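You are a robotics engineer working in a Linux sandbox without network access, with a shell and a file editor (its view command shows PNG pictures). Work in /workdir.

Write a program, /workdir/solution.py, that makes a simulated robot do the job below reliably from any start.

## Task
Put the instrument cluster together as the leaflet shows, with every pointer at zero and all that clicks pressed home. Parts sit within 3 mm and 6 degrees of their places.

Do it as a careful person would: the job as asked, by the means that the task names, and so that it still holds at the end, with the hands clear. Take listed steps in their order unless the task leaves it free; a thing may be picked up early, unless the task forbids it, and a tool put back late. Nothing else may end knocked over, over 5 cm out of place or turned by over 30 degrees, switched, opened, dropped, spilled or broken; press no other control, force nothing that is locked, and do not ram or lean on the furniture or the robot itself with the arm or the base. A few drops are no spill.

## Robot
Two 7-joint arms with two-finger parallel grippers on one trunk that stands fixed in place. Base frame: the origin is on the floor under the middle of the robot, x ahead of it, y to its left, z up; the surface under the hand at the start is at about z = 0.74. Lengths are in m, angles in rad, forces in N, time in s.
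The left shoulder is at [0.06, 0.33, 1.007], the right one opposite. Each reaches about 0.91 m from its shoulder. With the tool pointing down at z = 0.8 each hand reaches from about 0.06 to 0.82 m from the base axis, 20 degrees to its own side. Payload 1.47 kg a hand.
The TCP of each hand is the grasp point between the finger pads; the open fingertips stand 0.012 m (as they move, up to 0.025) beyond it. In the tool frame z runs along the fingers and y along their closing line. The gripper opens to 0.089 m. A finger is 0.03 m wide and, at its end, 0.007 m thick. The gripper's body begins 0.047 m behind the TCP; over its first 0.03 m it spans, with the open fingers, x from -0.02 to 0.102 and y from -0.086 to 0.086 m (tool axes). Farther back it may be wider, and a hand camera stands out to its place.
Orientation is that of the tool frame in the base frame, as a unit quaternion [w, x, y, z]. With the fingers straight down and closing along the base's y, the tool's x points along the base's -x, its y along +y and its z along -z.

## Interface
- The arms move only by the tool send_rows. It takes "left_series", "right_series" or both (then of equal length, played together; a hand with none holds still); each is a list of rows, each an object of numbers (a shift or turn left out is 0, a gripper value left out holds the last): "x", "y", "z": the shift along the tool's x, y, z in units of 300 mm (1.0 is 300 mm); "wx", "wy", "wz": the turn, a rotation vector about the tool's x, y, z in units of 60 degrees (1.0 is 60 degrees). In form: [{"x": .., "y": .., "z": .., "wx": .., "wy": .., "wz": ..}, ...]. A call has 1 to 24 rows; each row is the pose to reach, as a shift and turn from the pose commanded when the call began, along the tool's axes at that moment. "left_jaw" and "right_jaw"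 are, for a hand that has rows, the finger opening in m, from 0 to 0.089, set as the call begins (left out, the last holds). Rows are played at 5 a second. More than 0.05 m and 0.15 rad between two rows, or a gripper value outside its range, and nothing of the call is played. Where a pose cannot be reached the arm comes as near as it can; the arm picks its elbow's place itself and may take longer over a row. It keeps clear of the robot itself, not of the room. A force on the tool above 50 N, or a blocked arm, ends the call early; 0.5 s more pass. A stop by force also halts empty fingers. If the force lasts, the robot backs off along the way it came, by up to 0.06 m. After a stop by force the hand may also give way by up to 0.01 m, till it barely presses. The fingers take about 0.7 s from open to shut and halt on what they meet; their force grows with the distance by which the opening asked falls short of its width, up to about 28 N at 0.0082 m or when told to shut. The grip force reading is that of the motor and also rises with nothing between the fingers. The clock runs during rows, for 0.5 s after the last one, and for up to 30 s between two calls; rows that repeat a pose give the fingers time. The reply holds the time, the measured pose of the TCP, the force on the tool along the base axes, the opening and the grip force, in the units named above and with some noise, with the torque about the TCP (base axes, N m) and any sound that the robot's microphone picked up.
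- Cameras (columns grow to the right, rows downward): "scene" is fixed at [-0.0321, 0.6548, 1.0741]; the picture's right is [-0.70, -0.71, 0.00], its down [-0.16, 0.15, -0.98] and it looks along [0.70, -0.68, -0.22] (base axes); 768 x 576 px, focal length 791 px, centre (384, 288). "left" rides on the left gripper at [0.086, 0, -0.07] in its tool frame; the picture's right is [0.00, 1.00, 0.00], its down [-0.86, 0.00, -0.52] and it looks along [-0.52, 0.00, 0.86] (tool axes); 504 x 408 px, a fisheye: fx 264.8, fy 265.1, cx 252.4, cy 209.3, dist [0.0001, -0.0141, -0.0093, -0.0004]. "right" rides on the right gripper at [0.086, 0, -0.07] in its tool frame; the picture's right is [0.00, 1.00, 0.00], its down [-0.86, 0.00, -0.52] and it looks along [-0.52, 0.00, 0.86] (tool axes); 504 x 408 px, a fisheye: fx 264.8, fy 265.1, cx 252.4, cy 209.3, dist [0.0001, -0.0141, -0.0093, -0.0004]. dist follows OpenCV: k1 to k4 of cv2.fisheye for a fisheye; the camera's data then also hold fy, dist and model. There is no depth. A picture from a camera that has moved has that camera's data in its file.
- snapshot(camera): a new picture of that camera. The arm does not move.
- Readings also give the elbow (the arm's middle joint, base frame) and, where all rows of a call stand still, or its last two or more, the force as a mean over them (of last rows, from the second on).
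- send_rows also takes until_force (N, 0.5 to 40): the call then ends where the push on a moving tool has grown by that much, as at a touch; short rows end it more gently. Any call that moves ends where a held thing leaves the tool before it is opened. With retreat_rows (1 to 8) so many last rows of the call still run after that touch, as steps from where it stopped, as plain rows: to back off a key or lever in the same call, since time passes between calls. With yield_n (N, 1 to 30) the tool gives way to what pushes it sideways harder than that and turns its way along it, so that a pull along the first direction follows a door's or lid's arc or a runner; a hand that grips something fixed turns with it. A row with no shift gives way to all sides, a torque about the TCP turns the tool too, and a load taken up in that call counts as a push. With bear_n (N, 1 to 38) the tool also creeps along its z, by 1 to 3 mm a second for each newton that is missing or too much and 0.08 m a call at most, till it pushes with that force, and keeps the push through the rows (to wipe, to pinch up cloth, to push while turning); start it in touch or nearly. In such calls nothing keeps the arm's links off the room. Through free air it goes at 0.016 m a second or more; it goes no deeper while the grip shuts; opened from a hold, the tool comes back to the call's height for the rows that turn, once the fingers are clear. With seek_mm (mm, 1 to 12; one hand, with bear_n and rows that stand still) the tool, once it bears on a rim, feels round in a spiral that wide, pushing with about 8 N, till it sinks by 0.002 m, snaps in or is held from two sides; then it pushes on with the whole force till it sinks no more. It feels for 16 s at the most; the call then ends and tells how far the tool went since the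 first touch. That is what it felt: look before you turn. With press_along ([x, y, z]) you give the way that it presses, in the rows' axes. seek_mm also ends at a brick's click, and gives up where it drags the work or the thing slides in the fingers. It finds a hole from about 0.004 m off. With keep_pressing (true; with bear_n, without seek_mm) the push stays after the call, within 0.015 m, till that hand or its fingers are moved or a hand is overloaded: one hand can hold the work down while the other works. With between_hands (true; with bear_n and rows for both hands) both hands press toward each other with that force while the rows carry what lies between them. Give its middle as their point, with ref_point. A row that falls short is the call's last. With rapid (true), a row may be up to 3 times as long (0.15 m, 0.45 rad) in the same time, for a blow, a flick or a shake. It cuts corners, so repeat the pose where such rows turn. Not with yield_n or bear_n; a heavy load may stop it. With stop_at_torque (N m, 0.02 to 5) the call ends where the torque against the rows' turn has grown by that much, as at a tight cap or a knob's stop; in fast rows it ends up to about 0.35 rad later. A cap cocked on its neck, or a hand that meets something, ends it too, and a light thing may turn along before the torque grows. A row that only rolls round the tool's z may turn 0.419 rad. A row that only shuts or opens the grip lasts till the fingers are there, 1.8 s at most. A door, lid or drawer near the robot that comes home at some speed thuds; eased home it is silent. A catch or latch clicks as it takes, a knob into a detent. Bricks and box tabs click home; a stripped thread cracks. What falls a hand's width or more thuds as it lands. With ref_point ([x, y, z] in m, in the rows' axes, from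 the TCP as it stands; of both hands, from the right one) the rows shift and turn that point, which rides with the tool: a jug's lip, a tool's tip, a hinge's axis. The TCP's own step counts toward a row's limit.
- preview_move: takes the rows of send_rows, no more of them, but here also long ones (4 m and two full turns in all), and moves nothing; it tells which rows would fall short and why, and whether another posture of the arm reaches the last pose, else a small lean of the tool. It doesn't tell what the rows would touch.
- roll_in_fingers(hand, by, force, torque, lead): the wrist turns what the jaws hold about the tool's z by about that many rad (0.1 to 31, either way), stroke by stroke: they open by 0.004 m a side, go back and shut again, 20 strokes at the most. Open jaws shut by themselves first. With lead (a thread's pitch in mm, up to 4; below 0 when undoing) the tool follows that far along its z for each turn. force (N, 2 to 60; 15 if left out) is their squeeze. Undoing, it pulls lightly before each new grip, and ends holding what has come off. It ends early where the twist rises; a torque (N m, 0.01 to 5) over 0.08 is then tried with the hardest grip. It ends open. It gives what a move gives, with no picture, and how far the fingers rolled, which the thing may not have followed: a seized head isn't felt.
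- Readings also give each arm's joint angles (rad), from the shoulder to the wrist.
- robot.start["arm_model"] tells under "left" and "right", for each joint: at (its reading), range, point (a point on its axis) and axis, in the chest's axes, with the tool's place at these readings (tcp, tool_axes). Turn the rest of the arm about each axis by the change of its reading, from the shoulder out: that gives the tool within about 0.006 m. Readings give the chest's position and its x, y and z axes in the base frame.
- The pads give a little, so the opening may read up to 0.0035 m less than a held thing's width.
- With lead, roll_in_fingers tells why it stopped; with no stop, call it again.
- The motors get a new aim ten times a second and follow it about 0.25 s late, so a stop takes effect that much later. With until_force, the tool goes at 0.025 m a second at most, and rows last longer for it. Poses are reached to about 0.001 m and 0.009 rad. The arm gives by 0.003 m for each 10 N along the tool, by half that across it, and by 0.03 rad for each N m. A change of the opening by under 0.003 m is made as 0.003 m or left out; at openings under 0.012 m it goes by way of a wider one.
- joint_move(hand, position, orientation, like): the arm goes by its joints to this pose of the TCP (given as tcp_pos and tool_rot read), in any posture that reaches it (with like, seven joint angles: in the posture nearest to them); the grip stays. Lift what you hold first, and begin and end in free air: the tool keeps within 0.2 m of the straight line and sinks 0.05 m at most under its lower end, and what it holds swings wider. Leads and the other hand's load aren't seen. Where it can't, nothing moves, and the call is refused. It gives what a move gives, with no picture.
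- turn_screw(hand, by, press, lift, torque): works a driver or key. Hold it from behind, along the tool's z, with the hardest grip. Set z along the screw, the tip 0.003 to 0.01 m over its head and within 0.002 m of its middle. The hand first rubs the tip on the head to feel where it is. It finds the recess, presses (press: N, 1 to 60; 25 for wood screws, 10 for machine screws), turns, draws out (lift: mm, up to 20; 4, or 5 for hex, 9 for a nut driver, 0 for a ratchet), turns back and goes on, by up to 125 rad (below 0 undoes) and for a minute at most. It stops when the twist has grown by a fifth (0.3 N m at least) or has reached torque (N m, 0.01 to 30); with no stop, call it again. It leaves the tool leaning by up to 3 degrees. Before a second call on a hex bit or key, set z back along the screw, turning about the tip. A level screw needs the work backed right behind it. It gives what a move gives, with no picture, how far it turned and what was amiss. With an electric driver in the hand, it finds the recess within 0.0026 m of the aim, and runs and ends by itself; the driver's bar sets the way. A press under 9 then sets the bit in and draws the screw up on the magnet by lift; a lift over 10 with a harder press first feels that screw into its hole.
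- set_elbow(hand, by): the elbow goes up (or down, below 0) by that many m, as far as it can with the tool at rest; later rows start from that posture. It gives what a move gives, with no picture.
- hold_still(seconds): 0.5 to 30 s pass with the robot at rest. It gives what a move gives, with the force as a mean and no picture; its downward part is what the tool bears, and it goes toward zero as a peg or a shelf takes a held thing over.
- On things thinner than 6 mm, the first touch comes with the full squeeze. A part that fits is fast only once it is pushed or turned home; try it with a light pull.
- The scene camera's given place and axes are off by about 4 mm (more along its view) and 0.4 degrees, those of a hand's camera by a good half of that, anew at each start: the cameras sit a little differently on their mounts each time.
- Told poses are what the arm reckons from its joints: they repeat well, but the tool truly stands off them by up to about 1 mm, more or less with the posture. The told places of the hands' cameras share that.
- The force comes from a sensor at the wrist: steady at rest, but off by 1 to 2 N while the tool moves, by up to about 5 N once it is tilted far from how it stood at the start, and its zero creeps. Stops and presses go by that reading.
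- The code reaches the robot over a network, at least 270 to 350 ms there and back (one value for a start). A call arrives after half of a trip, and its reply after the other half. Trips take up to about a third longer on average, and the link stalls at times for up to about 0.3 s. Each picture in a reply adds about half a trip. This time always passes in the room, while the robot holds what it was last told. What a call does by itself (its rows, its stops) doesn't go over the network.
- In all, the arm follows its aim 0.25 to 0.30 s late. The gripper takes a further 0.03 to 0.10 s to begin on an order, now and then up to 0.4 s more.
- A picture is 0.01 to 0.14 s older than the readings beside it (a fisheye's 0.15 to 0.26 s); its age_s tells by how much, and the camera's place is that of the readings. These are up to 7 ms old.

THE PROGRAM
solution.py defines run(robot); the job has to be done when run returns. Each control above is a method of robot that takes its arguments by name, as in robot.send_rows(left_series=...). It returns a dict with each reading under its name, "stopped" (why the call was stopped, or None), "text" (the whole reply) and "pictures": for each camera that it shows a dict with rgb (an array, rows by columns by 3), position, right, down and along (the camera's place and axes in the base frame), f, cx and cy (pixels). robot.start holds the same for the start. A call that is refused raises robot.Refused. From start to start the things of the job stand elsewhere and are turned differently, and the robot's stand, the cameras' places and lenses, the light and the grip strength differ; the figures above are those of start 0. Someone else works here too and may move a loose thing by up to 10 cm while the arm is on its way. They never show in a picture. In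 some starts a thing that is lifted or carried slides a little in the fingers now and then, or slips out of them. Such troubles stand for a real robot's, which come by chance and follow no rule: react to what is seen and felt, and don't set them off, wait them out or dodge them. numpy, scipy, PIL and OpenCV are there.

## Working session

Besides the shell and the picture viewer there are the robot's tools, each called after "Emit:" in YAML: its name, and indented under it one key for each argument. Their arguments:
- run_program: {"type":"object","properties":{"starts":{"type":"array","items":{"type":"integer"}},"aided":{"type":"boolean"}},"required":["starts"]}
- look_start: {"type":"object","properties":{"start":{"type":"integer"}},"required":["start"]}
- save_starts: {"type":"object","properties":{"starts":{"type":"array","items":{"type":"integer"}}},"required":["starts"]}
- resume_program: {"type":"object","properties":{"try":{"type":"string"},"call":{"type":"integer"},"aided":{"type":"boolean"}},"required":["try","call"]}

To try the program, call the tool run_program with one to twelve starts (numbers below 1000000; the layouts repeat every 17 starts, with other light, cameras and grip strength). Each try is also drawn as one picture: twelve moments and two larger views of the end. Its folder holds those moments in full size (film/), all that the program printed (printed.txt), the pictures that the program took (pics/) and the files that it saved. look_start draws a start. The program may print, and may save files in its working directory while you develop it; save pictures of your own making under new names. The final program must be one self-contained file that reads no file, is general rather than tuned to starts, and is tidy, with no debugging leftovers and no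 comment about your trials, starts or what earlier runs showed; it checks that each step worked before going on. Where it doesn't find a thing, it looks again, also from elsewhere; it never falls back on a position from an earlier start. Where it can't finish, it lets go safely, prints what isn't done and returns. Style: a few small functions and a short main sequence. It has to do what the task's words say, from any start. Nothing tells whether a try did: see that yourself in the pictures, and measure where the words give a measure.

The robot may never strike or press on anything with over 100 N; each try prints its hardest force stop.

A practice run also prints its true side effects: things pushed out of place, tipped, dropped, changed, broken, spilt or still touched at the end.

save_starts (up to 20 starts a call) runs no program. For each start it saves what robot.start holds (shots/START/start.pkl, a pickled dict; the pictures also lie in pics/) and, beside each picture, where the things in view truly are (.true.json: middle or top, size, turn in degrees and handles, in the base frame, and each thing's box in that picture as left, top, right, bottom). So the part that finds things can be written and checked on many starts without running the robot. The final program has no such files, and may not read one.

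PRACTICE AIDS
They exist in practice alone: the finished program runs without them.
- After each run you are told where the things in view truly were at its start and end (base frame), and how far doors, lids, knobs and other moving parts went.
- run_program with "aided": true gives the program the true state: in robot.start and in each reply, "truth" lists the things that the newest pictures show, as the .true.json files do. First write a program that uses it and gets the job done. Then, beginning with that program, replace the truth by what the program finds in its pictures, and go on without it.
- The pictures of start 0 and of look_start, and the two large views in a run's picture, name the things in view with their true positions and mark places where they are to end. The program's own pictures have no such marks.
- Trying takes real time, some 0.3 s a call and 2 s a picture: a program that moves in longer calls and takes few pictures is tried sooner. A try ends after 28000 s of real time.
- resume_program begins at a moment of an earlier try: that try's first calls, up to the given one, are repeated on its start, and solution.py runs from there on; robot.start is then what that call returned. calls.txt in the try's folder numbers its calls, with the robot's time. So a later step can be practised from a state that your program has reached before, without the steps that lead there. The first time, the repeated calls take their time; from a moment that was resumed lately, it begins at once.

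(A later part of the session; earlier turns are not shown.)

Emit:
run_program:
  starts: [102,120,87,88,72,73,91,75,110,94,78,79]

```text
start 102: the program ran to its end; ended at 1537 s after 835 calls; force stops 0; side effects: none; picture: runs/035_start102/film.png
truly, at the start (base frame, m): cluster circuit board middle [0.653, -0.08, 0.786], turned -90.0 degrees; dial plate middle [0.653, 0.205, 0.763], turned -90.0 degrees; blue dial lamp middle [0.532, 0.091, 0.754], turned -98.0 degrees; blue dial lamp middle [0.73, 0.202, 0.746], turned -60.0 degrees; blue dial lamp middle [0.734, 0.271, 0.746], turned -10.0 degrees; mileage display middle [0.534, 0.339, 0.756], turned 18.0 degrees; long orange pointer middle [0.494, 0.129, 0.759], turned -90.0 degrees; long orange pointer middle [0.494, 0.237, 0.759], turned -90.0 degrees; short orange pointer middle [0.5, 0.177, 0.759], turned -90.0 degrees; short orange pointer middle [0.5, 0.285, 0.759], turned -90.0 degrees; black cluster hood middle [0.487, -0.408, 0.759], turned -96.0 degrees; clear cluster lens middle [0.634, -0.424, 0.763], turned -96.0 degrees; red trip button middle [0.42, -0.009, 0.754], turned -32.0 degrees; cluster housing middle [0.503, -0.08, 0.763], turned -90.0 degrees; wide blue kit board middle [0.565, 0.058, 0.75], turned -90.0 degrees; small blue kit board middle [0.554, -0.415, 0.753], turned -96.0 degrees
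truly, at the end (base frame, m): cluster circuit board middle [0.503, -0.081, 0.782], turned -90.0 degrees; dial plate middle [0.503, -0.081, 0.773], turned -90.0 degrees; mileage display middle [0.47, -0.081, 0.763], turned -90.0 degrees; long orange pointer middle [0.5, -0.12, 0.783], turned -89.0 degrees; long orange pointer middle [0.5, -0.024, 0.783], turned -90.0 degrees; short orange pointer middle [0.498, 0.027, 0.783], turned -91.0 degrees; short orange pointer middle [0.498, -0.183, 0.783], turned -90.0 degrees; black cluster hood middle [0.503, -0.08, 0.784], turned -90.0 degrees; clear cluster lens middle [0.503, -0.08, 0.792], turned -90.0 degrees; red trip button middle [0.467, -0.189, 0.807], turned -142.0 degrees; small blue kit board middle [0.554, -0.415, 0.753], turned -96.0 degrees
lamp: the lamp cannot be reached
All parts are fitted.

start 120: the program ran to its end; ended at 1370 s after 783 calls; force stops 0; side effects: none; picture: runs/035_start120/film.png
truly, at the start (base frame, m): cluster circuit board middle [0.653, 0.02, 0.786], turned -90.0 degrees; dial plate middle [0.727, 0.319, 0.759], turned 1.0 degrees; blue dial lamp middle [0.553, 0.2, 0.754], turned 11.0 degrees; blue dial lamp middle [0.528, 0.296, 0.754], turned -91.0 degrees; blue dial lamp middle [0.446, 0.245, 0.754], turned -42.0 degrees; blue dial lamp middle [0.413, 0.266, 0.754], turned -146.0 degrees; mileage display middle [0.601, 0.409, 0.756], turned -105.0 degrees; long orange pointer middle [0.494, 0.229, 0.759], turned -90.0 degrees; long orange pointer middle [0.494, 0.337, 0.759], turned -90.0 degrees; short orange pointer middle [0.5, 0.277, 0.759], turned -90.0 degrees; short orange pointer middle [0.5, 0.385, 0.759], turned -90.0 degrees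; black cluster hood middle [0.504, -0.302, 0.759], turned -97.0 degrees; clear cluster lens middle [0.651, -0.32, 0.763], turned -97.0 degrees; red trip button middle [0.404, 0.079, 0.746], turned 120.0 degrees; cluster housing middle [0.503, 0.02, 0.763], turned -90.0 degrees; wide blue kit board middle [0.565, 0.158, 0.75], turned -90.0 degrees
truly, at the end (base frame, m): cluster circuit board middle [0.504, 0.02, 0.782], turned -90.0 degrees; dial plate middle [0.504, 0.02, 0.773], turned -90.0 degrees; mileage display middle [0.471, 0.02, 0.763], turned -90.0 degrees; long orange pointer middle [0.501, -0.02, 0.783], turned -89.0 degrees; long orange pointer middle [0.501, 0.076, 0.783], turned -90.0 degrees; short orange pointer middle [0.499, -0.082, 0.783], turned -91.0 degrees; short orange pointer middle [0.499, 0.127, 0.783], turned -89.0 degrees; black cluster hood middle [0.503, 0.02, 0.784], turned -90.0 degrees; clear cluster lens middle [0.503, 0.02, 0.792], turned -90.0 degrees; red trip button middle [0.468, -0.088, 0.807], turned 51.0 degrees; small blue kit board middle [0.572, -0.311, 0.753], turned -97.0 degrees; wide blue kit board middle [0.565, 0.158, 0.75], turned -90.0 degrees
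All parts are fitted.

start 87: the program ran to its end; ended at 1289 s after 737 calls; force stops 0; side effects: none; picture: runs/035_start87/film.png
truly, at the start (base frame, m): cluster circuit board middle [0.703, -0.03, 0.786], turned -90.0 degrees; dial plate middle [0.749, 0.304, 0.759], turned 15.0 degrees; blue dial lamp middle [0.581, 0.306, 0.754], turned -21.0 degrees; blue dial lamp middle [0.481, 0.053, 0.754], turned -37.0 degrees; blue dial lamp middle [0.484, 0.154, 0.754], turned -111.0 degrees; blue dial lamp middle [0.427, 0.248, 0.746], turned -124.0 degrees; mileage display middle [0.505, 0.379, 0.756], turned -51.0 degrees; long orange pointer middle [0.544, 0.179, 0.759], turned -90.0 degrees; long orange pointer middle [0.544, 0.287, 0.759], turned -90.0 degrees; short orange pointer middle [0.55, 0.227, 0.759], turned -90.0 degrees; short orange pointer middle [0.55, 0.335, 0.759], turned -90.0 degrees; black cluster hood middle [0.545, -0.377, 0.759], turned -80.0 degrees; clear cluster lens middle [0.691, -0.351, 0.763], turned -80.0 degrees; red trip button middle [0.627, 0.141, 0.754], turned 156.0 degrees; wide blue kit board middle [0.615, 0.108, 0.75], turned -90.0 degrees; cluster housing middle [0.553, -0.03, 0.763], turned -90.0 degrees
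truly, at the end (base frame, m): cluster circuit board middle [0.554, -0.029, 0.782], turned -90.0 degrees; dial plate middle [0.554, -0.029, 0.773], turned -90.0 degrees; mileage display middle [0.521, -0.029, 0.763], turned -90.0 degrees; long orange pointer middle [0.551, -0.069, 0.783], turned -90.0 degrees; long orange pointer middle [0.552, 0.028, 0.783], turned -92.0 degrees; short orange pointer middle [0.549, -0.132, 0.783], turned -89.0 degrees; short orange pointer middle [0.549, 0.078, 0.783], turned -90.0 degrees; black cluster hood middle [0.553, -0.03, 0.784], turned -90.0 degrees; clear cluster lens middle [0.553, -0.03, 0.792], turned -90.0 degrees; red trip button middle [0.518, -0.137, 0.807], turned 66.0 degrees; small blue kit board middle [0.612, -0.365, 0.753], turned -80.0 degrees
All parts are fitted.

start 88: the program ran to its end; ended at 2054 s after 1245 calls; force stops 0; side effects: none; picture: runs/035_start88/film.png
truly, at the start (base frame, m): cluster circuit board middle [0.603, 0.02, 0.786], turned -90.0 degrees; dial plate middle [0.603, 0.305, 0.763], turned -90.0 degrees; blue dial lamp middle [0.486, 0.197, 0.754], turned -3.0 degrees; blue dial lamp middle [0.706, 0.236, 0.746], turned -56.0 degrees; blue dial lamp middle [0.534, 0.293, 0.754], turned -40.0 degrees; blue dial lamp middle [0.53, 0.054, 0.754], turned 32.0 degrees; mileage display middle [0.416, 0.402, 0.756], turned -61.0 degrees; long orange pointer middle [0.444, 0.229, 0.759], turned -90.0 degrees; long orange pointer middle [0.444, 0.337, 0.759], turned -90.0 degrees; short orange pointer middle [0.45, 0.277, 0.759], turned -90.0 degrees; short orange pointer middle [0.45, 0.385, 0.759], turned -90.0 degrees; black cluster hood middle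 [0.447, -0.323, 0.759], turned -86.0 degrees; clear cluster lens middle [0.594, -0.313, 0.763], turned -86.0 degrees; red trip button middle [0.68, 0.147, 0.746], turned -93.0 degrees; cluster housing middle [0.453, 0.02, 0.763], turned -90.0 degrees; small blue kit board middle [0.514, -0.319, 0.753], turned -86.0 degrees
truly, at the end (base frame, m): cluster circuit board middle [0.454, 0.019, 0.782], turned -90.0 degrees; dial plate middle [0.454, 0.019, 0.773], turned -90.0 degrees; mileage display middle [0.421, 0.019, 0.763], turned -90.0 degrees; long orange pointer middle [0.451, -0.02, 0.783], turned -90.0 degrees; long orange pointer middle [0.451, 0.076, 0.783], turned -88.0 degrees; short orange pointer middle [0.449, -0.083, 0.783], turned -89.0 degrees; short orange pointer middle [0.449, 0.127, 0.783], turned -89.0 degrees; black cluster hood middle [0.453, 0.025, 0.786], turned -90.0 degrees; clear cluster lens middle [0.594, -0.313, 0.763], turned -86.0 degrees; red trip button middle [0.68, 0.147, 0.746], turned -93.0 degrees; small blue kit board middle [0.514, -0.319, 0.753], turned -86.0 degrees; return label middle [0.7, 0.76, 0.815], turned -90.0 degrees; label feeder middle [0.726, 0.76, 0.777], turned -90.0 degrees; wide blue kit board middle [0.515, 0.158, 0.75], turned -90.0 degrees
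hood: the hood does not lie right
hood: the hood cannot be reached
hood: the hood cannot be reached
hood: the hood did not go in
Not done: hood, lens, catches of the lens, button

start 72: the program ran to its end; ended at 2169 s after 1252 calls; force stops 0; side effects: none; picture: runs/035_start72/film.png
truly, at the start (base frame, m): cluster circuit board middle [0.703, 0.02, 0.786], turned -90.0 degrees; dial plate middle [0.703, 0.305, 0.763], turned -90.0 degrees; blue dial lamp middle [0.476, 0.053, 0.754], turned -38.0 degrees; blue dial lamp middle [0.478, 0.093, 0.754], turned -58.0 degrees; blue dial lamp middle [0.485, 0.311, 0.754], turned -98.0 degrees; blue dial lamp middle [0.798, 0.331, 0.746], turned -56.0 degrees; mileage display middle [0.474, 0.391, 0.756], turned 120.0 degrees; long orange pointer middle [0.544, 0.229, 0.759], turned -90.0 degrees; long orange pointer middle [0.544, 0.337, 0.759], turned -90.0 degrees; short orange pointer middle [0.55, 0.277, 0.759], turned -90.0 degrees; short orange pointer middle [0.55, 0.385, 0.759], turned -90.0 degrees; black cluster hood middle [0.543, -0.327, 0.759], turned -81.0 degrees; clear cluster lens middle [0.69, -0.305, 0.763], turned -81.0 degrees; red trip button middle [0.619, 0.177, 0.754], turned 83.0 degrees; wide blue kit board middle [0.615, 0.158, 0.75], turned -90.0 degrees; cluster housing middle [0.553, 0.02, 0.763], turned -90.0 degrees
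truly, at the end (base frame, m): cluster circuit board middle [0.554, 0.019, 0.782], turned -90.0 degrees; dial plate middle [0.553, 0.02, 0.773], turned -90.0 degrees; mileage display middle [0.521, 0.019, 0.763], turned -89.0 degrees; long orange pointer middle [0.552, -0.02, 0.783], turned -90.0 degrees; long orange pointer middle [0.551, 0.076, 0.783], turned -90.0 degrees; short orange pointer middle [0.549, 0.127, 0.783], turned -90.0 degrees; short orange pointer middle [0.543, -0.078, 0.781], turned -43.0 degrees; black cluster hood middle [0.543, -0.327, 0.759], turned -81.0 degrees; clear cluster lens middle [0.69, -0.305, 0.763], turned -81.0 degrees; red trip button middle [0.619, 0.177, 0.754], turned 83.0 degrees; small blue kit board middle [0.611, -0.317, 0.753], turned -81.0 degrees
pointer: the short pointer slipped
pointer: the short pointer did not go in
pointer: the short pointer did not go in
left hand: the short pointer slipped
pointer: the short pointer did not click
pointer: the short pointer did not click
Not done: pointer, hood, lens, catches of the lens, button

start 73: the program ran to its end; ended at 1282 s after 729 calls; force stops 0; side effects: none; picture: runs/035_start73/film.png
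truly, at the start (base frame, m): cluster circuit board middle [0.603, 0.02, 0.786], turned -90.0 degrees; dial plate middle [0.603, 0.305, 0.763], turned -90.0 degrees; blue dial lamp middle [0.73, 0.283, 0.746], turned 30.0 degrees; blue dial lamp middle [0.474, 0.171, 0.754], turned -160.0 degrees; blue dial lamp middle [0.698, 0.108, 0.746], turned -13.0 degrees; blue dial lamp middle [0.682, 0.237, 0.746], turned 9.0 degrees; mileage display middle [0.424, 0.42, 0.756], turned -160.0 degrees; long orange pointer middle [0.444, 0.229, 0.759], turned -90.0 degrees; long orange pointer middle [0.444, 0.337, 0.759], turned -90.0 degrees; short orange pointer middle [0.45, 0.277, 0.759], turned -90.0 degrees; short orange pointer middle [0.45, 0.385, 0.759], turned -90.0 degrees; black cluster hood middle [0.416, -0.316, 0.759], turned -87.0 degrees; clear cluster lens middle [0.618, -0.308, 0.763], turned -89.0 degrees; red trip button middle [0.385, 0.286, 0.754], turned 159.0 degrees; cluster housing middle [0.453, 0.02, 0.763], turned -90.0 degrees; wide blue kit board middle [0.515, 0.158, 0.75], turned -90.0 degrees
truly, at the end (base frame, m): cluster circuit board middle [0.453, 0.02, 0.782], turned -90.0 degrees; dial plate middle [0.453, 0.02, 0.773], turned -90.0 degrees; mileage display middle [0.42, 0.02, 0.763], turned -90.0 degrees; long orange pointer middle [0.45, -0.02, 0.783], turned -90.0 degrees; long orange pointer middle [0.45, 0.076, 0.783], turned -90.0 degrees; short orange pointer middle [0.448, -0.083, 0.783], turned -91.0 degrees; short orange pointer middle [0.448, 0.127, 0.783], turned -90.0 degrees; black cluster hood middle [0.453, 0.02, 0.784], turned -90.0 degrees; clear cluster lens middle [0.453, 0.02, 0.792], turned -90.0 degrees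; red trip button middle [0.416, -0.088, 0.807], turned 68.0 degrees; small blue kit board middle [0.538, -0.309, 0.753], turned -89.0 degrees; wide blue kit board middle [0.515, 0.158, 0.75], turned -90.0 degrees
All parts are fitted.

start 91: the program ran to its end; ended at 1313 s after 754 calls; force stops 0; side effects: none; picture: runs/035_start91/film.png
truly, at the start (base frame, m): cluster circuit board middle [0.553, -0.08, 0.786], turned -90.0 degrees; dial plate middle [0.606, 0.267, 0.759], turned 42.0 degrees; blue dial lamp middle [0.648, -0.036, 0.746], turned 150.0 degrees; blue dial lamp middle [0.351, 0.262, 0.754], turned 19.0 degrees; blue dial lamp middle [0.315, 0.168, 0.754], turned -71.0 degrees; blue dial lamp middle [0.633, 0.082, 0.746], turned 62.0 degrees; mileage display middle [0.397, 0.317, 0.756], turned -164.0 degrees; long orange pointer middle [0.394, 0.129, 0.759], turned -90.0 degrees; long orange pointer middle [0.394, 0.237, 0.759], turned -90.0 degrees; short orange pointer middle [0.4, 0.177, 0.759], turned -90.0 degrees; short orange pointer middle [0.4, 0.285, 0.759], turned -90.0 degrees; black cluster hood middle [0.334, -0.46, 0.758], turned 87.0 degrees; clear cluster lens middle [0.545, -0.385, 0.763], turned -90.0 degrees; red trip button middle [0.34, 0.083, 0.754], turned 104.0 degrees; cluster housing middle [0.403, -0.08, 0.763], turned -90.0 degrees; wide blue kit board middle [0.465, 0.058, 0.75], turned -90.0 degrees
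truly, at the end (base frame, m): cluster circuit board middle [0.403, -0.081, 0.782], turned -90.0 degrees; dial plate middle [0.403, -0.081, 0.773], turned -90.0 degrees; mileage display middle [0.37, -0.081, 0.763], turned -90.0 degrees; long orange pointer middle [0.4, -0.12, 0.783], turned -90.0 degrees; long orange pointer middle [0.401, -0.024, 0.783], turned -91.0 degrees; short orange pointer middle [0.398, 0.027, 0.783], turned -88.0 degrees; short orange pointer middle [0.398, -0.183, 0.783], turned -92.0 degrees; black cluster hood middle [0.403, -0.08, 0.784], turned 90.0 degrees; clear cluster lens middle [0.403, -0.08, 0.792], turned -90.0 degrees; red trip button middle [0.367, -0.189, 0.807], turned 14.0 degrees; small blue kit board middle [0.465, -0.385, 0.753], turned -90.0 degrees; return label middle [0.65, 0.66, 0.815], turned -90.0 degrees; label feeder middle [0.676, 0.66, 0.777], turned -90.0 degrees; red tape gun middle [0.588, 0.811, 0.769], turned 0.0 degrees
pointer: the short pointer slipped
All parts are fitted.

start 75: the program ran to its end; ended at 1282 s after 757 calls; force stops 0; side effects: none; picture: runs/035_start75/film.png
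truly, at the start (base frame, m): cluster circuit board middle [0.603, -0.08, 0.786], turned -90.0 degrees; dial plate middle [0.685, 0.259, 0.759], turned 20.0 degrees; blue dial lamp middle [0.372, 0.037, 0.754], turned -124.0 degrees; blue dial lamp middle [0.648, 0.112, 0.754], turned -91.0 degrees; blue dial lamp middle [0.37, 0.085, 0.754], turned -8.0 degrees; blue dial lamp middle [0.413, 0.289, 0.754], turned 3.0 degrees; mileage display middle [0.465, 0.349, 0.754], turned -112.0 degrees; long orange pointer middle [0.444, 0.129, 0.759], turned -90.0 degrees; long orange pointer middle [0.444, 0.237, 0.759], turned -90.0 degrees; short orange pointer middle [0.45, 0.177, 0.759], turned -90.0 degrees; short orange pointer middle [0.45, 0.285, 0.759], turned -90.0 degrees; black cluster hood middle [0.423, -0.519, 0.759], turned 88.0 degrees; clear cluster lens middle [0.593, -0.403, 0.763], turned -81.0 degrees; red trip button middle [0.494, 0.102, 0.754], turned 171.0 degrees; cluster housing middle [0.453, -0.08, 0.763], turned -90.0 degrees; wide blue kit board middle [0.515, 0.058, 0.75], turned -90.0 degrees
truly, at the end (base frame, m): cluster circuit board middle [0.454, -0.08, 0.782], turned -90.0 degrees; dial plate middle [0.454, -0.08, 0.773], turned -90.0 degrees; mileage display middle [0.421, -0.08, 0.763], turned -90.0 degrees; long orange pointer middle [0.451, -0.119, 0.783], turned -90.0 degrees; long orange pointer middle [0.451, -0.023, 0.783], turned -90.0 degrees; short orange pointer middle [0.449, -0.182, 0.783], turned -91.0 degrees; short orange pointer middle [0.449, 0.028, 0.783], turned -91.0 degrees; black cluster hood middle [0.453, -0.08, 0.784], turned 90.0 degrees; clear cluster lens middle [0.453, -0.08, 0.792], turned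 -90.0 degrees; red trip button middle [0.418, -0.188, 0.807], turned 106.0 degrees; small blue kit board middle [0.514, -0.416, 0.753], turned -81.0 degrees
All parts are fitted.

start 110: the program ran to its end; ended at 1292 s after 728 calls; force stops 0; side effects: none; picture: runs/035_start110/film.png
truly, at the start (base frame, m): cluster circuit board middle [0.603, -0.03, 0.786], turned -90.0 degrees; dial plate middle [0.626, 0.278, 0.759], turned 77.0 degrees; blue dial lamp middle [0.391, 0.218, 0.754], turned 70.0 degrees; blue dial lamp middle [0.378, 0.084, 0.754], turned 21.0 degrees; blue dial lamp middle [0.566, 0.116, 0.754], turned -78.0 degrees; blue dial lamp middle [0.481, 0.293, 0.755], turned 151.0 degrees; mileage display middle [0.37, 0.354, 0.756], turned 145.0 degrees; long orange pointer middle [0.444, 0.179, 0.759], turned -90.0 degrees; long orange pointer middle [0.444, 0.287, 0.759], turned -90.0 degrees; short orange pointer middle [0.45, 0.227, 0.759], turned -90.0 degrees; short orange pointer middle [0.45, 0.335, 0.759], turned -90.0 degrees; black cluster hood middle [0.385, -0.37, 0.759], turned 85.0 degrees; clear cluster lens middle [0.607, -0.379, 0.763], turned -95.0 degrees; red trip button middle [0.364, 0.265, 0.754], turned -31.0 degrees; cluster housing middle [0.453, -0.03, 0.763], turned -90.0 degrees; wide blue kit board middle [0.515, 0.108, 0.75], turned -90.0 degrees
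truly, at the end (base frame, m): cluster circuit board middle [0.454, -0.03, 0.782], turned -90.0 degrees; dial plate middle [0.454, -0.03, 0.773], turned -90.0 degrees; mileage display middle [0.421, -0.03, 0.763], turned -91.0 degrees; long orange pointer middle [0.451, -0.07, 0.783], turned -91.0 degrees; long orange pointer middle [0.451, 0.026, 0.783], turned -90.0 degrees; short orange pointer middle [0.449, -0.133, 0.783], turned -90.0 degrees; short orange pointer middle [0.449, 0.077, 0.783], turned -89.0 degrees; black cluster hood middle [0.453, -0.03, 0.784], turned 90.0 degrees; clear cluster lens middle [0.453, -0.03, 0.792], turned -90.0 degrees; red trip button middle [0.418, -0.138, 0.807], turned -122.0 degrees; small blue kit board middle [0.527, -0.372, 0.753], turned -95.0 degrees
All parts are fitted.

start 94: the program ran to its end; ended at 1823 s after 997 calls; force stops 0; side effects: none; picture: runs/035_start94/film.png
truly, at the start (base frame, m): cluster circuit board middle [0.653, -0.08, 0.786], turned -90.0 degrees; dial plate middle [0.653, 0.205, 0.763], turned -90.0 degrees; blue dial lamp middle [0.734, 0.101, 0.746], turned -128.0 degrees; blue dial lamp middle [0.43, 0.086, 0.754], turned -29.0 degrees; blue dial lamp middle [0.747, 0.042, 0.746], turned -18.0 degrees; blue dial lamp middle [0.734, 0.131, 0.746], turned -4.0 degrees; mileage display middle [0.448, 0.354, 0.748], turned 173.0 degrees; long orange pointer middle [0.494, 0.129, 0.759], turned -90.0 degrees; long orange pointer middle [0.494, 0.237, 0.759], turned -90.0 degrees; short orange pointer middle [0.5, 0.177, 0.759], turned -90.0 degrees; short orange pointer middle [0.5, 0.285, 0.759], turned -90.0 degrees; black cluster hood middle [0.479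, -0.436, 0.759], turned 99.0 degrees; clear cluster lens middle [0.655, -0.405, 0.763], turned -94.0 degrees; red trip button middle [0.427, -0.004, 0.754], turned -1.0 degrees; wide blue kit board middle [0.565, 0.058, 0.75], turned -90.0 degrees; cluster housing middle [0.503, -0.08, 0.763], turned -90.0 degrees
truly, at the end (base frame, m): cluster circuit board middle [0.503, -0.08, 0.782], turned -90.0 degrees; dial plate middle [0.503, -0.08, 0.773], turned -90.0 degrees; mileage display middle [0.47, -0.08, 0.763], turned -89.0 degrees; long orange pointer middle [0.501, -0.119, 0.783], turned -91.0 degrees; long orange pointer middle [0.5, -0.023, 0.783], turned -88.0 degrees; short orange pointer middle [0.498, 0.028, 0.783], turned -90.0 degrees; short orange pointer middle [0.499, -0.182, 0.783], turned -91.0 degrees; black cluster hood middle [0.503, -0.08, 0.784], turned 90.0 degrees; clear cluster lens middle [0.503, -0.08, 0.792], turned -90.0 degrees; red trip button middle [0.467, -0.188, 0.807], turned -114.0 degrees; small blue kit board middle [0.575, -0.4, 0.753], turned -94.0 degrees
lamp: the lamp is no longer there
lamp: the lamp cannot be reached
lamp: the lamp cannot be reached
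lamp: the lamp cannot be reached
All parts are fitted.

start 78: the program ran to its end; ended at 1293 s after 732 calls; force stops 0; side effects: none; picture: runs/035_start78/film.png
truly, at the start (base frame, m): cluster circuit board middle [0.703, 0.07, 0.786], turned -90.0 degrees; dial plate middle [0.764, 0.42, 0.759], turned -173.0 degrees; blue dial lamp middle [0.795, 0.326, 0.746], turned 28.0 degrees; blue dial lamp middle [0.792, 0.243, 0.746], turned -12.0 degrees; blue dial lamp middle [0.794, 0.187, 0.746], turned 93.0 degrees; blue dial lamp middle [0.634, 0.28, 0.754], turned -75.0 degrees; mileage display middle [0.605, 0.45, 0.76], turned -90.0 degrees; long orange pointer middle [0.544, 0.279, 0.759], turned -90.0 degrees; long orange pointer middle [0.544, 0.387, 0.759], turned -90.0 degrees; short orange pointer middle [0.55, 0.327, 0.759], turned -90.0 degrees; short orange pointer middle [0.55, 0.435, 0.759], turned -90.0 degrees; black cluster hood middle [0.528, -0.28, 0.759], turned 107.0 degrees; clear cluster lens middle [0.71, -0.246, 0.763], turned -86.0 degrees; red trip button middle [0.451, 0.365, 0.746], turned 125.0 degrees; cluster housing middle [0.553, 0.07, 0.763], turned -90.0 degrees; wide blue kit board middle [0.615, 0.208, 0.75], turned -90.0 degrees
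truly, at the end (base frame, m): cluster circuit board middle [0.553, 0.07, 0.782], turned -90.0 degrees; dial plate middle [0.553, 0.07, 0.773], turned -90.0 degrees; mileage display middle [0.52, 0.07, 0.763], turned -91.0 degrees; long orange pointer middle [0.551, 0.031, 0.783], turned -90.0 degrees; short orange pointer middle [0.549, -0.032, 0.783], turned -90.0 degrees; black cluster hood middle [0.553, 0.07, 0.784], turned 90.0 degrees; clear cluster lens middle [0.553, 0.07, 0.792], turned -90.0 degrees; red trip button middle [0.518, -0.038, 0.807], turned 35.0 degrees; small blue kit board middle [0.63, -0.251, 0.753], turned -86.0 degrees; wide blue kit board middle [0.615, 0.208, 0.75], turned -90.0 degrees
All parts are fitted.

start 79: the program ran to its end; ended at 196 s after 94 calls; force stops 0; side effects: none; picture: runs/035_start79/film.png
truly, at the start (base frame, m): cluster circuit board middle [0.653, 0.02, 0.786], turned -90.0 degrees; dial plate middle [0.657, 0.387, 0.759], turned 105.0 degrees; blue dial lamp middle [0.515, 0.169, 0.754], turned -94.0 degrees; blue dial lamp middle [0.424, 0.325, 0.754], turned 1.0 degrees; blue dial lamp middle [0.748, 0.131, 0.746], turned 61.0 degrees; blue dial lamp middle [0.439, 0.371, 0.754], turned 40.0 degrees; mileage display middle [0.412, 0.424, 0.756], turned 141.0 degrees; long orange pointer middle [0.494, 0.229, 0.759], turned -90.0 degrees; long orange pointer middle [0.494, 0.337, 0.759], turned -90.0 degrees; short orange pointer middle [0.5, 0.277, 0.759], turned -90.0 degrees; short orange pointer middle [0.5, 0.385, 0.759], turned -90.0 degrees; black cluster hood middle [0.516, -0.286, 0.759], turned -90.0 degrees; clear cluster lens middle [0.664, -0.286, 0.763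], turned -90.0 degrees; red trip button middle [0.734, 0.226, 0.746], turned 169.0 degrees; cluster housing middle [0.503, 0.02, 0.763], turned -90.0 degrees; wide blue kit board middle [0.565, 0.158, 0.75], turned -90.0 degrees
truly, at the end (base frame, m): cluster circuit board middle [0.653, 0.02, 0.786], turned -90.0 degrees; dial plate middle [0.657, 0.387, 0.759], turned 105.0 degrees; blue dial lamp middle [0.515, 0.169, 0.754], turned -94.0 degrees; blue dial lamp middle [0.424, 0.325, 0.754], turned 1.0 degrees; blue dial lamp middle [0.439, 0.371, 0.754], turned 40.0 degrees; mileage display middle [0.412, 0.424, 0.756], turned 141.0 degrees; long orange pointer middle [0.494, 0.229, 0.759], turned -90.0 degrees; long orange pointer middle [0.494, 0.337, 0.759], turned -90.0 degrees; short orange pointer middle [0.5, 0.277, 0.759], turned -90.0 degrees; short orange pointer middle [0.5, 0.385, 0.759], turned -90.0 degrees; black cluster hood middle [0.516, -0.286, 0.759], turned -90.0 degrees; clear cluster lens middle [0.664, -0.286, 0.763], turned -90.0 degrees; red trip button middle [0.734, 0.226, 0.746], turned 169.0 degrees; small blue kit board middle [0.584, -0.286, 0.753], turned -90.0 degrees; wide blue kit board middle [0.565, 0.158, 0.75], turned -90.0 degrees
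camera check: the housing and the circuit board are not to be seen
camera check: the housing and the circuit board are not to be seen
camera check: the housing and the circuit board are not to be seen
camera check: the housing and the circuit board are not to be seen
Not done: camera check, circuit board, display, lamp, lamp, lamp, lamp, dial plate, pointer, pointer, pointer, pointer, hood, lens, catches of the lens, button
```

```bash
cd /workdir; ls runs/035_start79; ls runs/035_start79/pics | head -50; head -30 runs/035_start79/calls.txt | cut -c1-250; cat t89.py; cat t51.py; cat calls.py; cat dev.py
```

```text
calls.txt
film
film.png
pics
printed.txt
solution.py
000_left.json
000_left.png
000_right.json
000_right.png
000_scene.json
000_scene.png
008_left.json
008_left.png
010_left.json
010_left.png
014_left.json
014_left.png
022_right.json
022_right.png
025_right.json
025_right.png
027_right.json
027_right.png
038_left.json
038_left.png
040_left.json
040_left.png
044_left.json
044_left.png
052_right.json
052_right.png
055_right.json
055_right.png
057_right.json
057_right.png
068_left.json
068_left.png
071_left.json
071_left.png
075_left.json
075_left.png
082_right.json
082_right.png
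085_right.json
085_right.png
087_right.json
087_right.png
097_left.json
097_left.png
099_left.json
099_left.png
103_left.json
103_left.png
110_right.json
110_right.png
1 2.9 s joint_move
2 4.2 s send_rows
3 5.4 s send_rows
4 10.3 s joint_move
5 11.7 s send_rows
6 12.1 s snapshot
7 16.0 s send_rows
8 16.4 s snapshot
9 22.5 s joint_move
10 23.8 s send_rows
11 24.2 s snapshot
12 27.6 s joint_move
13 29.8 s send_rows
14 30.9 s send_rows
15 34.0 s joint_move
16 35.3 s send_rows
17 35.7 s snapshot
18 39.5 s send_rows
19 39.9 s snapshot
20 43.2 s send_rows
21 43.6 s snapshot
22 47.1 s send_rows
23 48.5 s send_rows
24 51.4 s joint_move
25 52.7 s send_rows
26 53.9 s send_rows
27 56.7 s joint_move
28 58.0 s send_rows
29 58.4 s snapshot
30 62.6 s send_rows
from t87 import *
import types
B=Bench(types.SimpleNamespace(start=pickle.load(open('shots/0/start.pkl','rb'))))
for d in sorted(glob.glob(sys.argv[1])):
    V,hands,H=first(d); s=d[5:].replace('start','')
    for W in (V[:1],V[1:3],V[3:5]):
        h=W[0].hand; h.mount=CAMERA; h.white=W[0].white(); calibrate(h,W[:1],[])
        P=[p for sh in (HOUSING,CIRCUIT) for p in B.search(W[:1],sh)[:1]]
        if len(P)<2: s+=' | none'; continue
        a=off(H,P[0].pose)[0]; line_up(W[0],*P); s+=' | %3.0f %3.0f'%(a,off(H,P[0].pose)[0])
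        if len(W)>1: s+=' c%.2f'%calibrate(h,W,P); s+=' %s'%off(H,P[0].pose)[:3].round(1)
    print(s,flush=True)
from dev import *
def pics(run,calls,crop=None):
    V,hands=live(run)
    return [label(cv2.resize(np.clip(255*(V[c].rgb/255)**.8,0,255).astype(np.uint8)[::-1,::-1],None,fx=1.3,fy=1.3,interpolation=cv2.INTER_CUBIC),'%s %d'%(run,c)) for c in calls]
if __name__=='__main__':
    ims=[]
    for a in sys.argv[1:]:
        r,c=a.split('/'); ims+=pics(r,list(map(int,c.split(','))))
    sheet_of(ims,min(3,len(ims)))
"""calls.py RUN[:start] a b : short list of logged calls"""
import sys,re
from dev import *
import geo
a,b=int(sys.argv[2]),int(sys.argv[3]); last={}
for i,name,kw,d in loadlog(sys.argv[1]):
    if not a<=i<=b: continue
    sides=[c for c in('left','right') if c+'_series' in kw or kw.get('hand')==c]
    s='%d %s'%(i,name[:5])
    if 'refused' in d: print(s,d['refused'][:200]); continue
    for c in sides:
        s+=' %s n%d %s w%.1f F%s'%(c[0],len(kw.get(c+'_series',[])),(np.array(d[c+'_tcp_pos'])*1e3).round(1).tolist(),d[c+'_grip_width']*1e3,np.round(d[c+'_ft_force'],1).tolist())
    s+=' '+' '.join('%s=%s'%(k.replace('until_force','uf').replace('left_','').replace('right_',''),round(v,4) if isinstance(v,float) else v) for k,v in kw.items() if not k.endswith('series') and k not in('hand','position','orientation','like'))
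    print(s,'t%.0f'%d.get('time_s',0),(d.get('stopped') or '')[:50],d.get('heard') or '','REACH' if 'out of reach' in d.get('text','') else '')
"""offline helpers: exec the sources, rebuild views from logs"""
import glob,sys,types
import numpy as np
from PIL import Image
import geo
from geo import loadlog,withrgb,rundir
from sheet import tile
np.set_printoptions(suppress=True,precision=3,linewidth=200)
for _f in sorted(glob.glob('/workdir/src/*.py')): exec(compile(open(_f).read(),_f,'exec'))
def note(*a): pass
class FakeHand:
    def __init__(s,side): s.side=side; s.mount=CAMERA; s.width=88.9; s.white=None
def toldpose(d,c):
    w,x,y,z=d[c+'_tool_rot']; return pose(d[c+'_tcp_pos'],Rotation.from_quat([x,y,z,w]).as_matrix())
def views_of(n,hands=None):
    hands=hands or {c:FakeHand(c) for c in('left','right')}; out=[]
    for i,name,kw,d in loadlog(n):
        for c in hands:
            if c+'_grip_width' in d: hands[c].width=d[c+'_grip_width']*1e3; hands[c].pose=toldpose(d,c)
            if c in d['pictures'] and 'file' in d['pictures'][c]:
                v=View(withrgb(d['pictures'][c]),hands[c]); v.call=i; v.side=c; v.truth=d.get('truth'); out.append(v)
    return out,hands
def at(x,y,z,yaw=-90): return pose((x,y,z))@turn(z=yaw)
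def show(T): return np.r_[T[:3,3]*1e3,heading(T),np.degrees(np.arccos(np.clip(T[2,2],-1,1)))].round(2)
def overlay(v,items,k=3,crop=None,gamma=0.75):
    im=cv2.resize((255*(v.rgb/255)**gamma).astype(np.uint8),None,fx=k,fy=k,interpolation=cv2.INTER_CUBIC); px=[]
    for j,(shape,T) in enumerate(items):
        C=inv(v.camera)@T; E=shape.edges(inv(C)[:3,3]); P=apply(C,E[:,:3]); ok=v.shows(P)
        for u,o in zip(v.project(P),ok):
            cv2.circle(im,(int((u[0]+.5)*k),int((u[1]+.5)*k)),1,[(255,0,0),(255,255,0),(0,255,255),(255,0,255)][j%4] if o else (90,90,255),-1)
        px.append(v.project(P).mean(0))
    if crop:
        im=np.pad(im,((crop,crop),(crop,crop),(0,0))); c=np.clip((px[0]*k).astype(int),0,[504*k,408*k])+crop; im=im[c[1]-crop//2:c[1]+crop//2,c[0]-crop//2:c[0]+crop//2]
    return np.ascontiguousarray(im[::-1,::-1])
import pickle
def survey(n):
    d=glob.glob('/workdir/runs/01[67]_start%d'%n)[0]; f=open(d+'/log.pkl','rb'); hands={c:FakeHand(c) for c in('left','right')}; V=[]; truth={}
    while True:
        try: i,name,kw,r=pickle.load(f)
        except EOFError: break
        for t in r.get('truth') or []: truth[(t['name'],tuple(t['centre']))]=t
        for c in hands:
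            if c+'_grip_width' in r: hands[c].pose=toldpose(r,c)
            if c in r['pictures']:
                p=dict(r['pictures'][c]); p['rgb']=np.array(Image.open(d+'/lp/'+p['key']).convert('RGB')); v=View(p,hands[c]); v.call=i; v.side=c; V.append(v)
    return V,hands,list(truth.values())
def named(truth,word): return [t for t in truth if word in t['name']]
def zoomed(v,P,size=40,px=200):
    g=(np.arange(px)+.5)*size/px-size/2
    W=np.array(P)+np.stack(np.broadcast_arrays(-g[:,None],-g[None,:],0),-1)*MM
    return np.clip(sample(v.rgb,v.project(apply(inv(v.camera),W)),cv2.INTER_CUBIC),0,255).astype(np.uint8)
def best_view(V,P):
    def cost(v):
        c=apply(inv(v.camera),np.array([P])); return np.linalg.norm(c)/max(unit(c)[0,2],.1)+(0 if v.shows(c)[0] else 9)
    return min(V,key=cost)

def off(A,B):
    D=inv(A)@B; return np.r_[D[:3,3]*1e3,np.degrees(rotvec(D))].round(2)
def truepose(t,shape):
    return pose(t['centre'])@turn(z=t['yaw'])@pose(-shape.middle)
def _ready(n):
    "survey views of a layout with calibrated, white balanced hands"
    V,hands,T=survey(n); V=[v for v in V if v.call>0]; H=truepose(named(T,'housing')[0],HOUSING)
    for c,h in hands.items():
        W=[v for v in V if v.side==c]; h.white=W[-2].white(); P=[Part(HOUSING,H),Part(CIRCUIT,H@shift(0,150,-16.4))]; h.share=calibrate(h,W[-2:],P); h.housing=P[0].pose; h.circuit=P[1].pose
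    return V,hands,T,H

def ready(n):
    import os
    V,hands,T=survey(n); V=[v for v in V if v.call>0]; T=[t for t in T if 'yaw' in t]; H=truepose(named(T,'housing')[0],HOUSING); f='/workdir/v/cal%d.pkl'%n
    if not os.path.exists(f):
        _,h2,_,_=_ready(n); pickle.dump({c:h.__dict__ for c,h in h2.items()},open(f,'wb'))
    for c,d in pickle.load(open(f,'rb')).items(): hands[c].__dict__.update(d)
    return V,hands,T,H
def patchview(v,shape,T,size=None,px=240,extra=()):
    "a zoomed view with the outline of the painted shape"
    c=apply(inv(v.camera)@T,shape.middle); half=size or shape.radius/MM+6
    across=unit(np.cross((0,1,0),c)); F=pose(c,np.transpose([-across,-np.cross(unit(c),across),unit(c)])); st=np.linspace(-half,half,px); P=apply(F,grid(st,st))
    im=np.clip(255*(np.maximum(sample(v.rgb,v.project(P),cv2.INTER_CUBIC),0)/255)**.8,0,255).astype(np.uint8)
    for k,(sh,W) in enumerate([(shape,T),*extra]):
        I=inv(W)@v.camera; d,paint=sh.cast(I[:3,3],unit(P)@I[:3,:3].T)
        e=(paint!=np.roll(paint,1,0))|(paint!=np.roll(paint,1,1)); im[e]=[(255,0,0),(255,255,0),(0,255,255)][k%3]
    return im
def label(im,t): cv2.putText(im,str(t),(2,12),0,.42,(255,255,0),1); return im

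def live(n):
    "views of a full run by call, with the hands calibrated as in that run"
    V,hands=views_of(n); V={v.call:v for v in V if v.call>0}
    for l in open(rundir(n)+'/notes.txt'):
        w=l.split()
        if w[1:2]==['calibrated']:
            h=hands[w[2]]; x=list(map(float,w[4:])); h.mount=CAMERA@nudge(x); h.white=V[max(c for c in V if c<int(w[0]))].white()
    return V,hands
def sheet_of(ims,cols,name='v/a.png'):
    h,w=ims[0].shape[:2]; out=np.zeros((h*((len(ims)-1)//cols+1),w*cols,3),np.uint8)
    for k,im in enumerate(ims): out[k//cols*h:k//cols*h+h,k%cols*w:k%cols*w+w]=im
    Image.fromarray(out).save(name)
```

View /workdir/runs/035_start79/film.png

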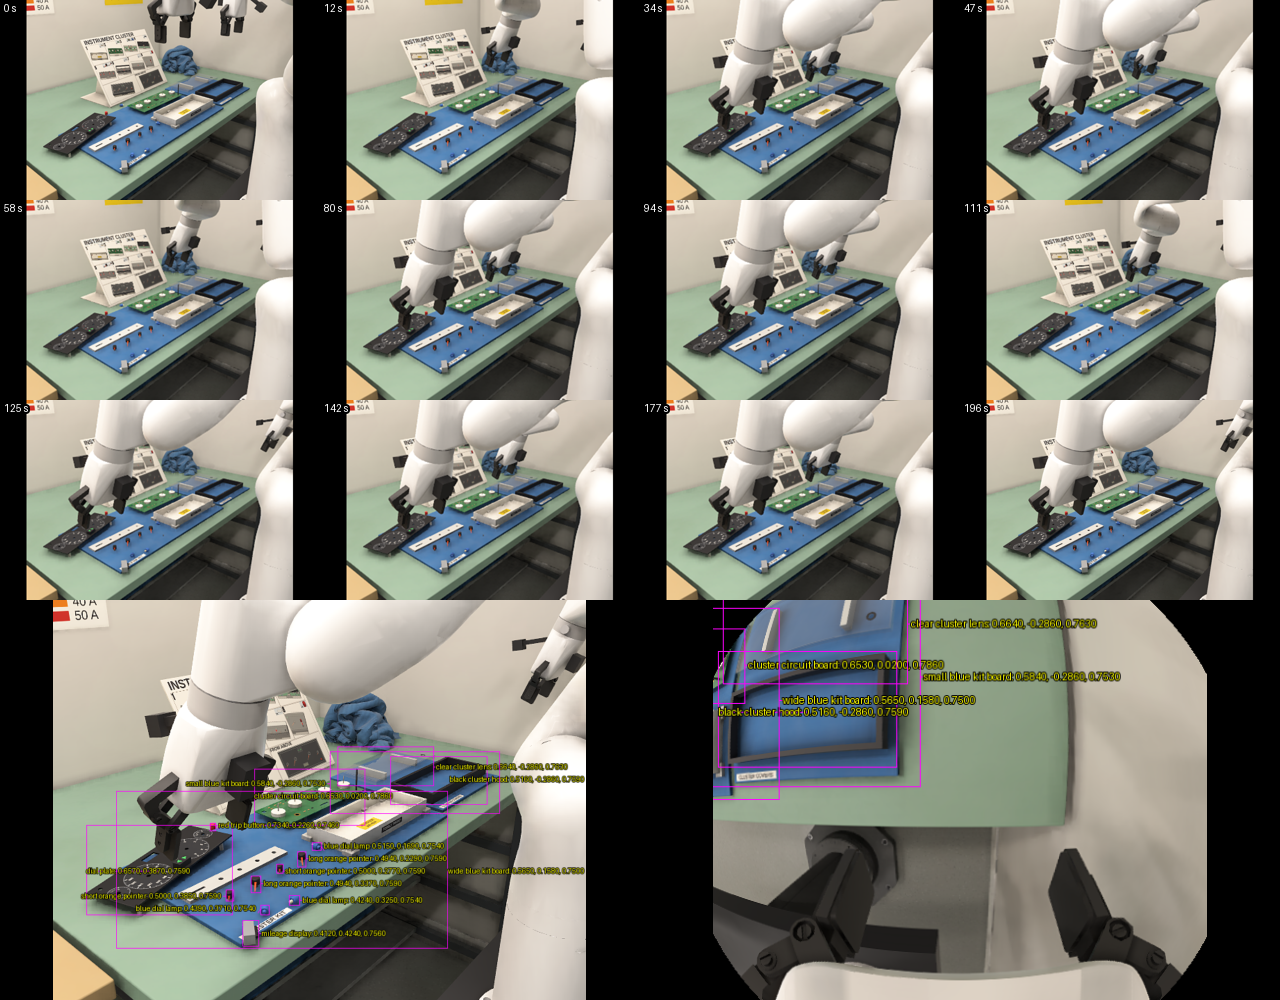

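```bash
cd /workdir && cat runs/035_start79/pics/022_right.json; cat geo.py | head -60; python3 -c "
from PIL import Image
import numpy as np
ims=[np.array(Image.open('runs/035_start79/pics/'+n+'.png').convert('RGB'))[::-1,::-1] for n in ('010_left','022_right','025_right','027_right')]
Image.fromarray(np.vstack([np.hstack(ims[:2]),np.hstack(ims[2:])])).save('v/a.png')"
```

```text
{"position": [0.6022, 0.0182, 0.9894], "right": [0.0031, -1.0, -0.0009], "down": [-0.9814, -0.0031, 0.1919], "along": [-0.1919, 0.0002, -0.9814], "f": 264.8, "cx": 252.4, "cy": 209.3, "fy": 265.1, "dist": [0.0001, -0.0141, -0.0093, -0.0004], "model": "fisheye", "age_s": 0.242}import numpy as np, cv2, json, pickle
from PIL import Image
def loadpic(path):
    p=json.load(open(path.replace('.png','.json')))
    p={k:(np.array(v) if isinstance(v,list) else v) for k,v in p.items()}
    p['rgb']=np.array(Image.open(path).convert('RGB'))
    return p
def camR(p): return np.array([p['right'],p['down'],p['along']],float)
def project(p,P):
    P=np.asarray(P,float); c=(P-p['position'])@camR(p).T
    if 'dist' in p:
        r=np.hypot(c[...,0],c[...,1]); th=np.arctan2(r,c[...,2]); k=p['dist']; t2=th*th
        d=th*(1+t2*(k[0]+t2*(k[1]+t2*(k[2]+t2*k[3]))))/np.maximum(r,1e-12)
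        return np.stack([p['cx']+p['f']*c[...,0]*d,p['cy']+p['fy']*c[...,1]*d],-1)
    return np.stack([p['cx']+p['f']*c[...,0]/c[...,2],p['cy']+p['f']*c[...,1]/c[...,2]],-1)
def ray(p,uv):
    uv=np.asarray(uv,float)
    x=(uv[...,0]-p['cx'])/p['f']; y=(uv[...,1]-p['cy'])/p.get('fy',p['f'])
    if 'dist' in p:
        d=np.hypot(x,y); th=d.copy(); k=p['dist']
        for _ in range(12):
            t2=th*th; th=d/(1+t2*(k[0]+t2*(k[1]+t2*(k[2]+t2*k[3]))))
        s=np.sin(th)/np.maximum(d,1e-12); c=np.stack([x*s,y*s,np.cos(th)],-1)
    else:
        c=np.stack([x,y,np.ones_like(x)],-1); c/=np.linalg.norm(c,axis=-1,keepdims=True)
    return c@camR(p)
def onplane(p,uv,z):
    d=ray(p,uv); t=(z-p['position'][2])/d[...,2]
    return p['position']+d*t[...,None]
def tri(obs):
    A=np.zeros((3,3)); b=np.zeros(3)
    for p,uv in obs:
        d=ray(p,uv); M=np.eye(3)-np.outer(d,d); A+=M; b+=M@p['position']
    X=np.linalg.solve(A,b)
    return X,[float(np.linalg.norm(project(p,X)-uv)) for p,uv in obs]
def warp(p,origin,u,v,w,h,res,interp=cv2.INTER_CUBIC):
    """picture of the plane origin+a*u+b*v, centred, a to the right, b down"""
    a=(np.arange(int(w/res))+.5)*res-w/2; b=(np.arange(int(h/res))+.5)*res-h/2
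    P=np.asarray(origin,float)+a[None,:,None]*np.asarray(u,float)+b[:,None,None]*np.asarray(v,float)
    uv=project(p,P).astype(np.float32)
    return cv2.remap(p['rgb'],uv[...,0],uv[...,1],interp)
def zoom(p,P,size=0.04,px=360,up=(0,0,1)):
    """virtual pinhole view centred at P, size m wide at P"""
    P=np.asarray(P,float); d=P-p['position']; d/=np.linalg.norm(d)
    r=np.cross(d,up); r/=np.linalg.norm(r); dn=np.cross(d,r)
    return warp(p,P,r,dn,size,size,size/px)
import glob
def rundir(n):
    n,_,s=str(n).partition(':'); return sorted(glob.glob('/workdir/runs/%03d_*'%int(n)+('start'+s if s else '')))[0]
def loadlog(n):
    out=[]; f=open(rundir(n)+'/log.pkl','rb')
    while True:
        try: out.append(pickle.load(f))
        except EOFError: break
    files=sorted(glob.glob(rundir(n)+'/pics/*.png')); q={c:[x for x in files if x.endswith(c+'.png')] for c in('left','right','scene')}
    for i,name,kw,d in out:
        for c,p in d['pictures'].items():
            if 'key' in p: p['file']=glob.glob('/workdir/runs/*/lp/'+p['key'])[0]
            elif q[c]: p['file']=q[c].pop(0)
    return out
```

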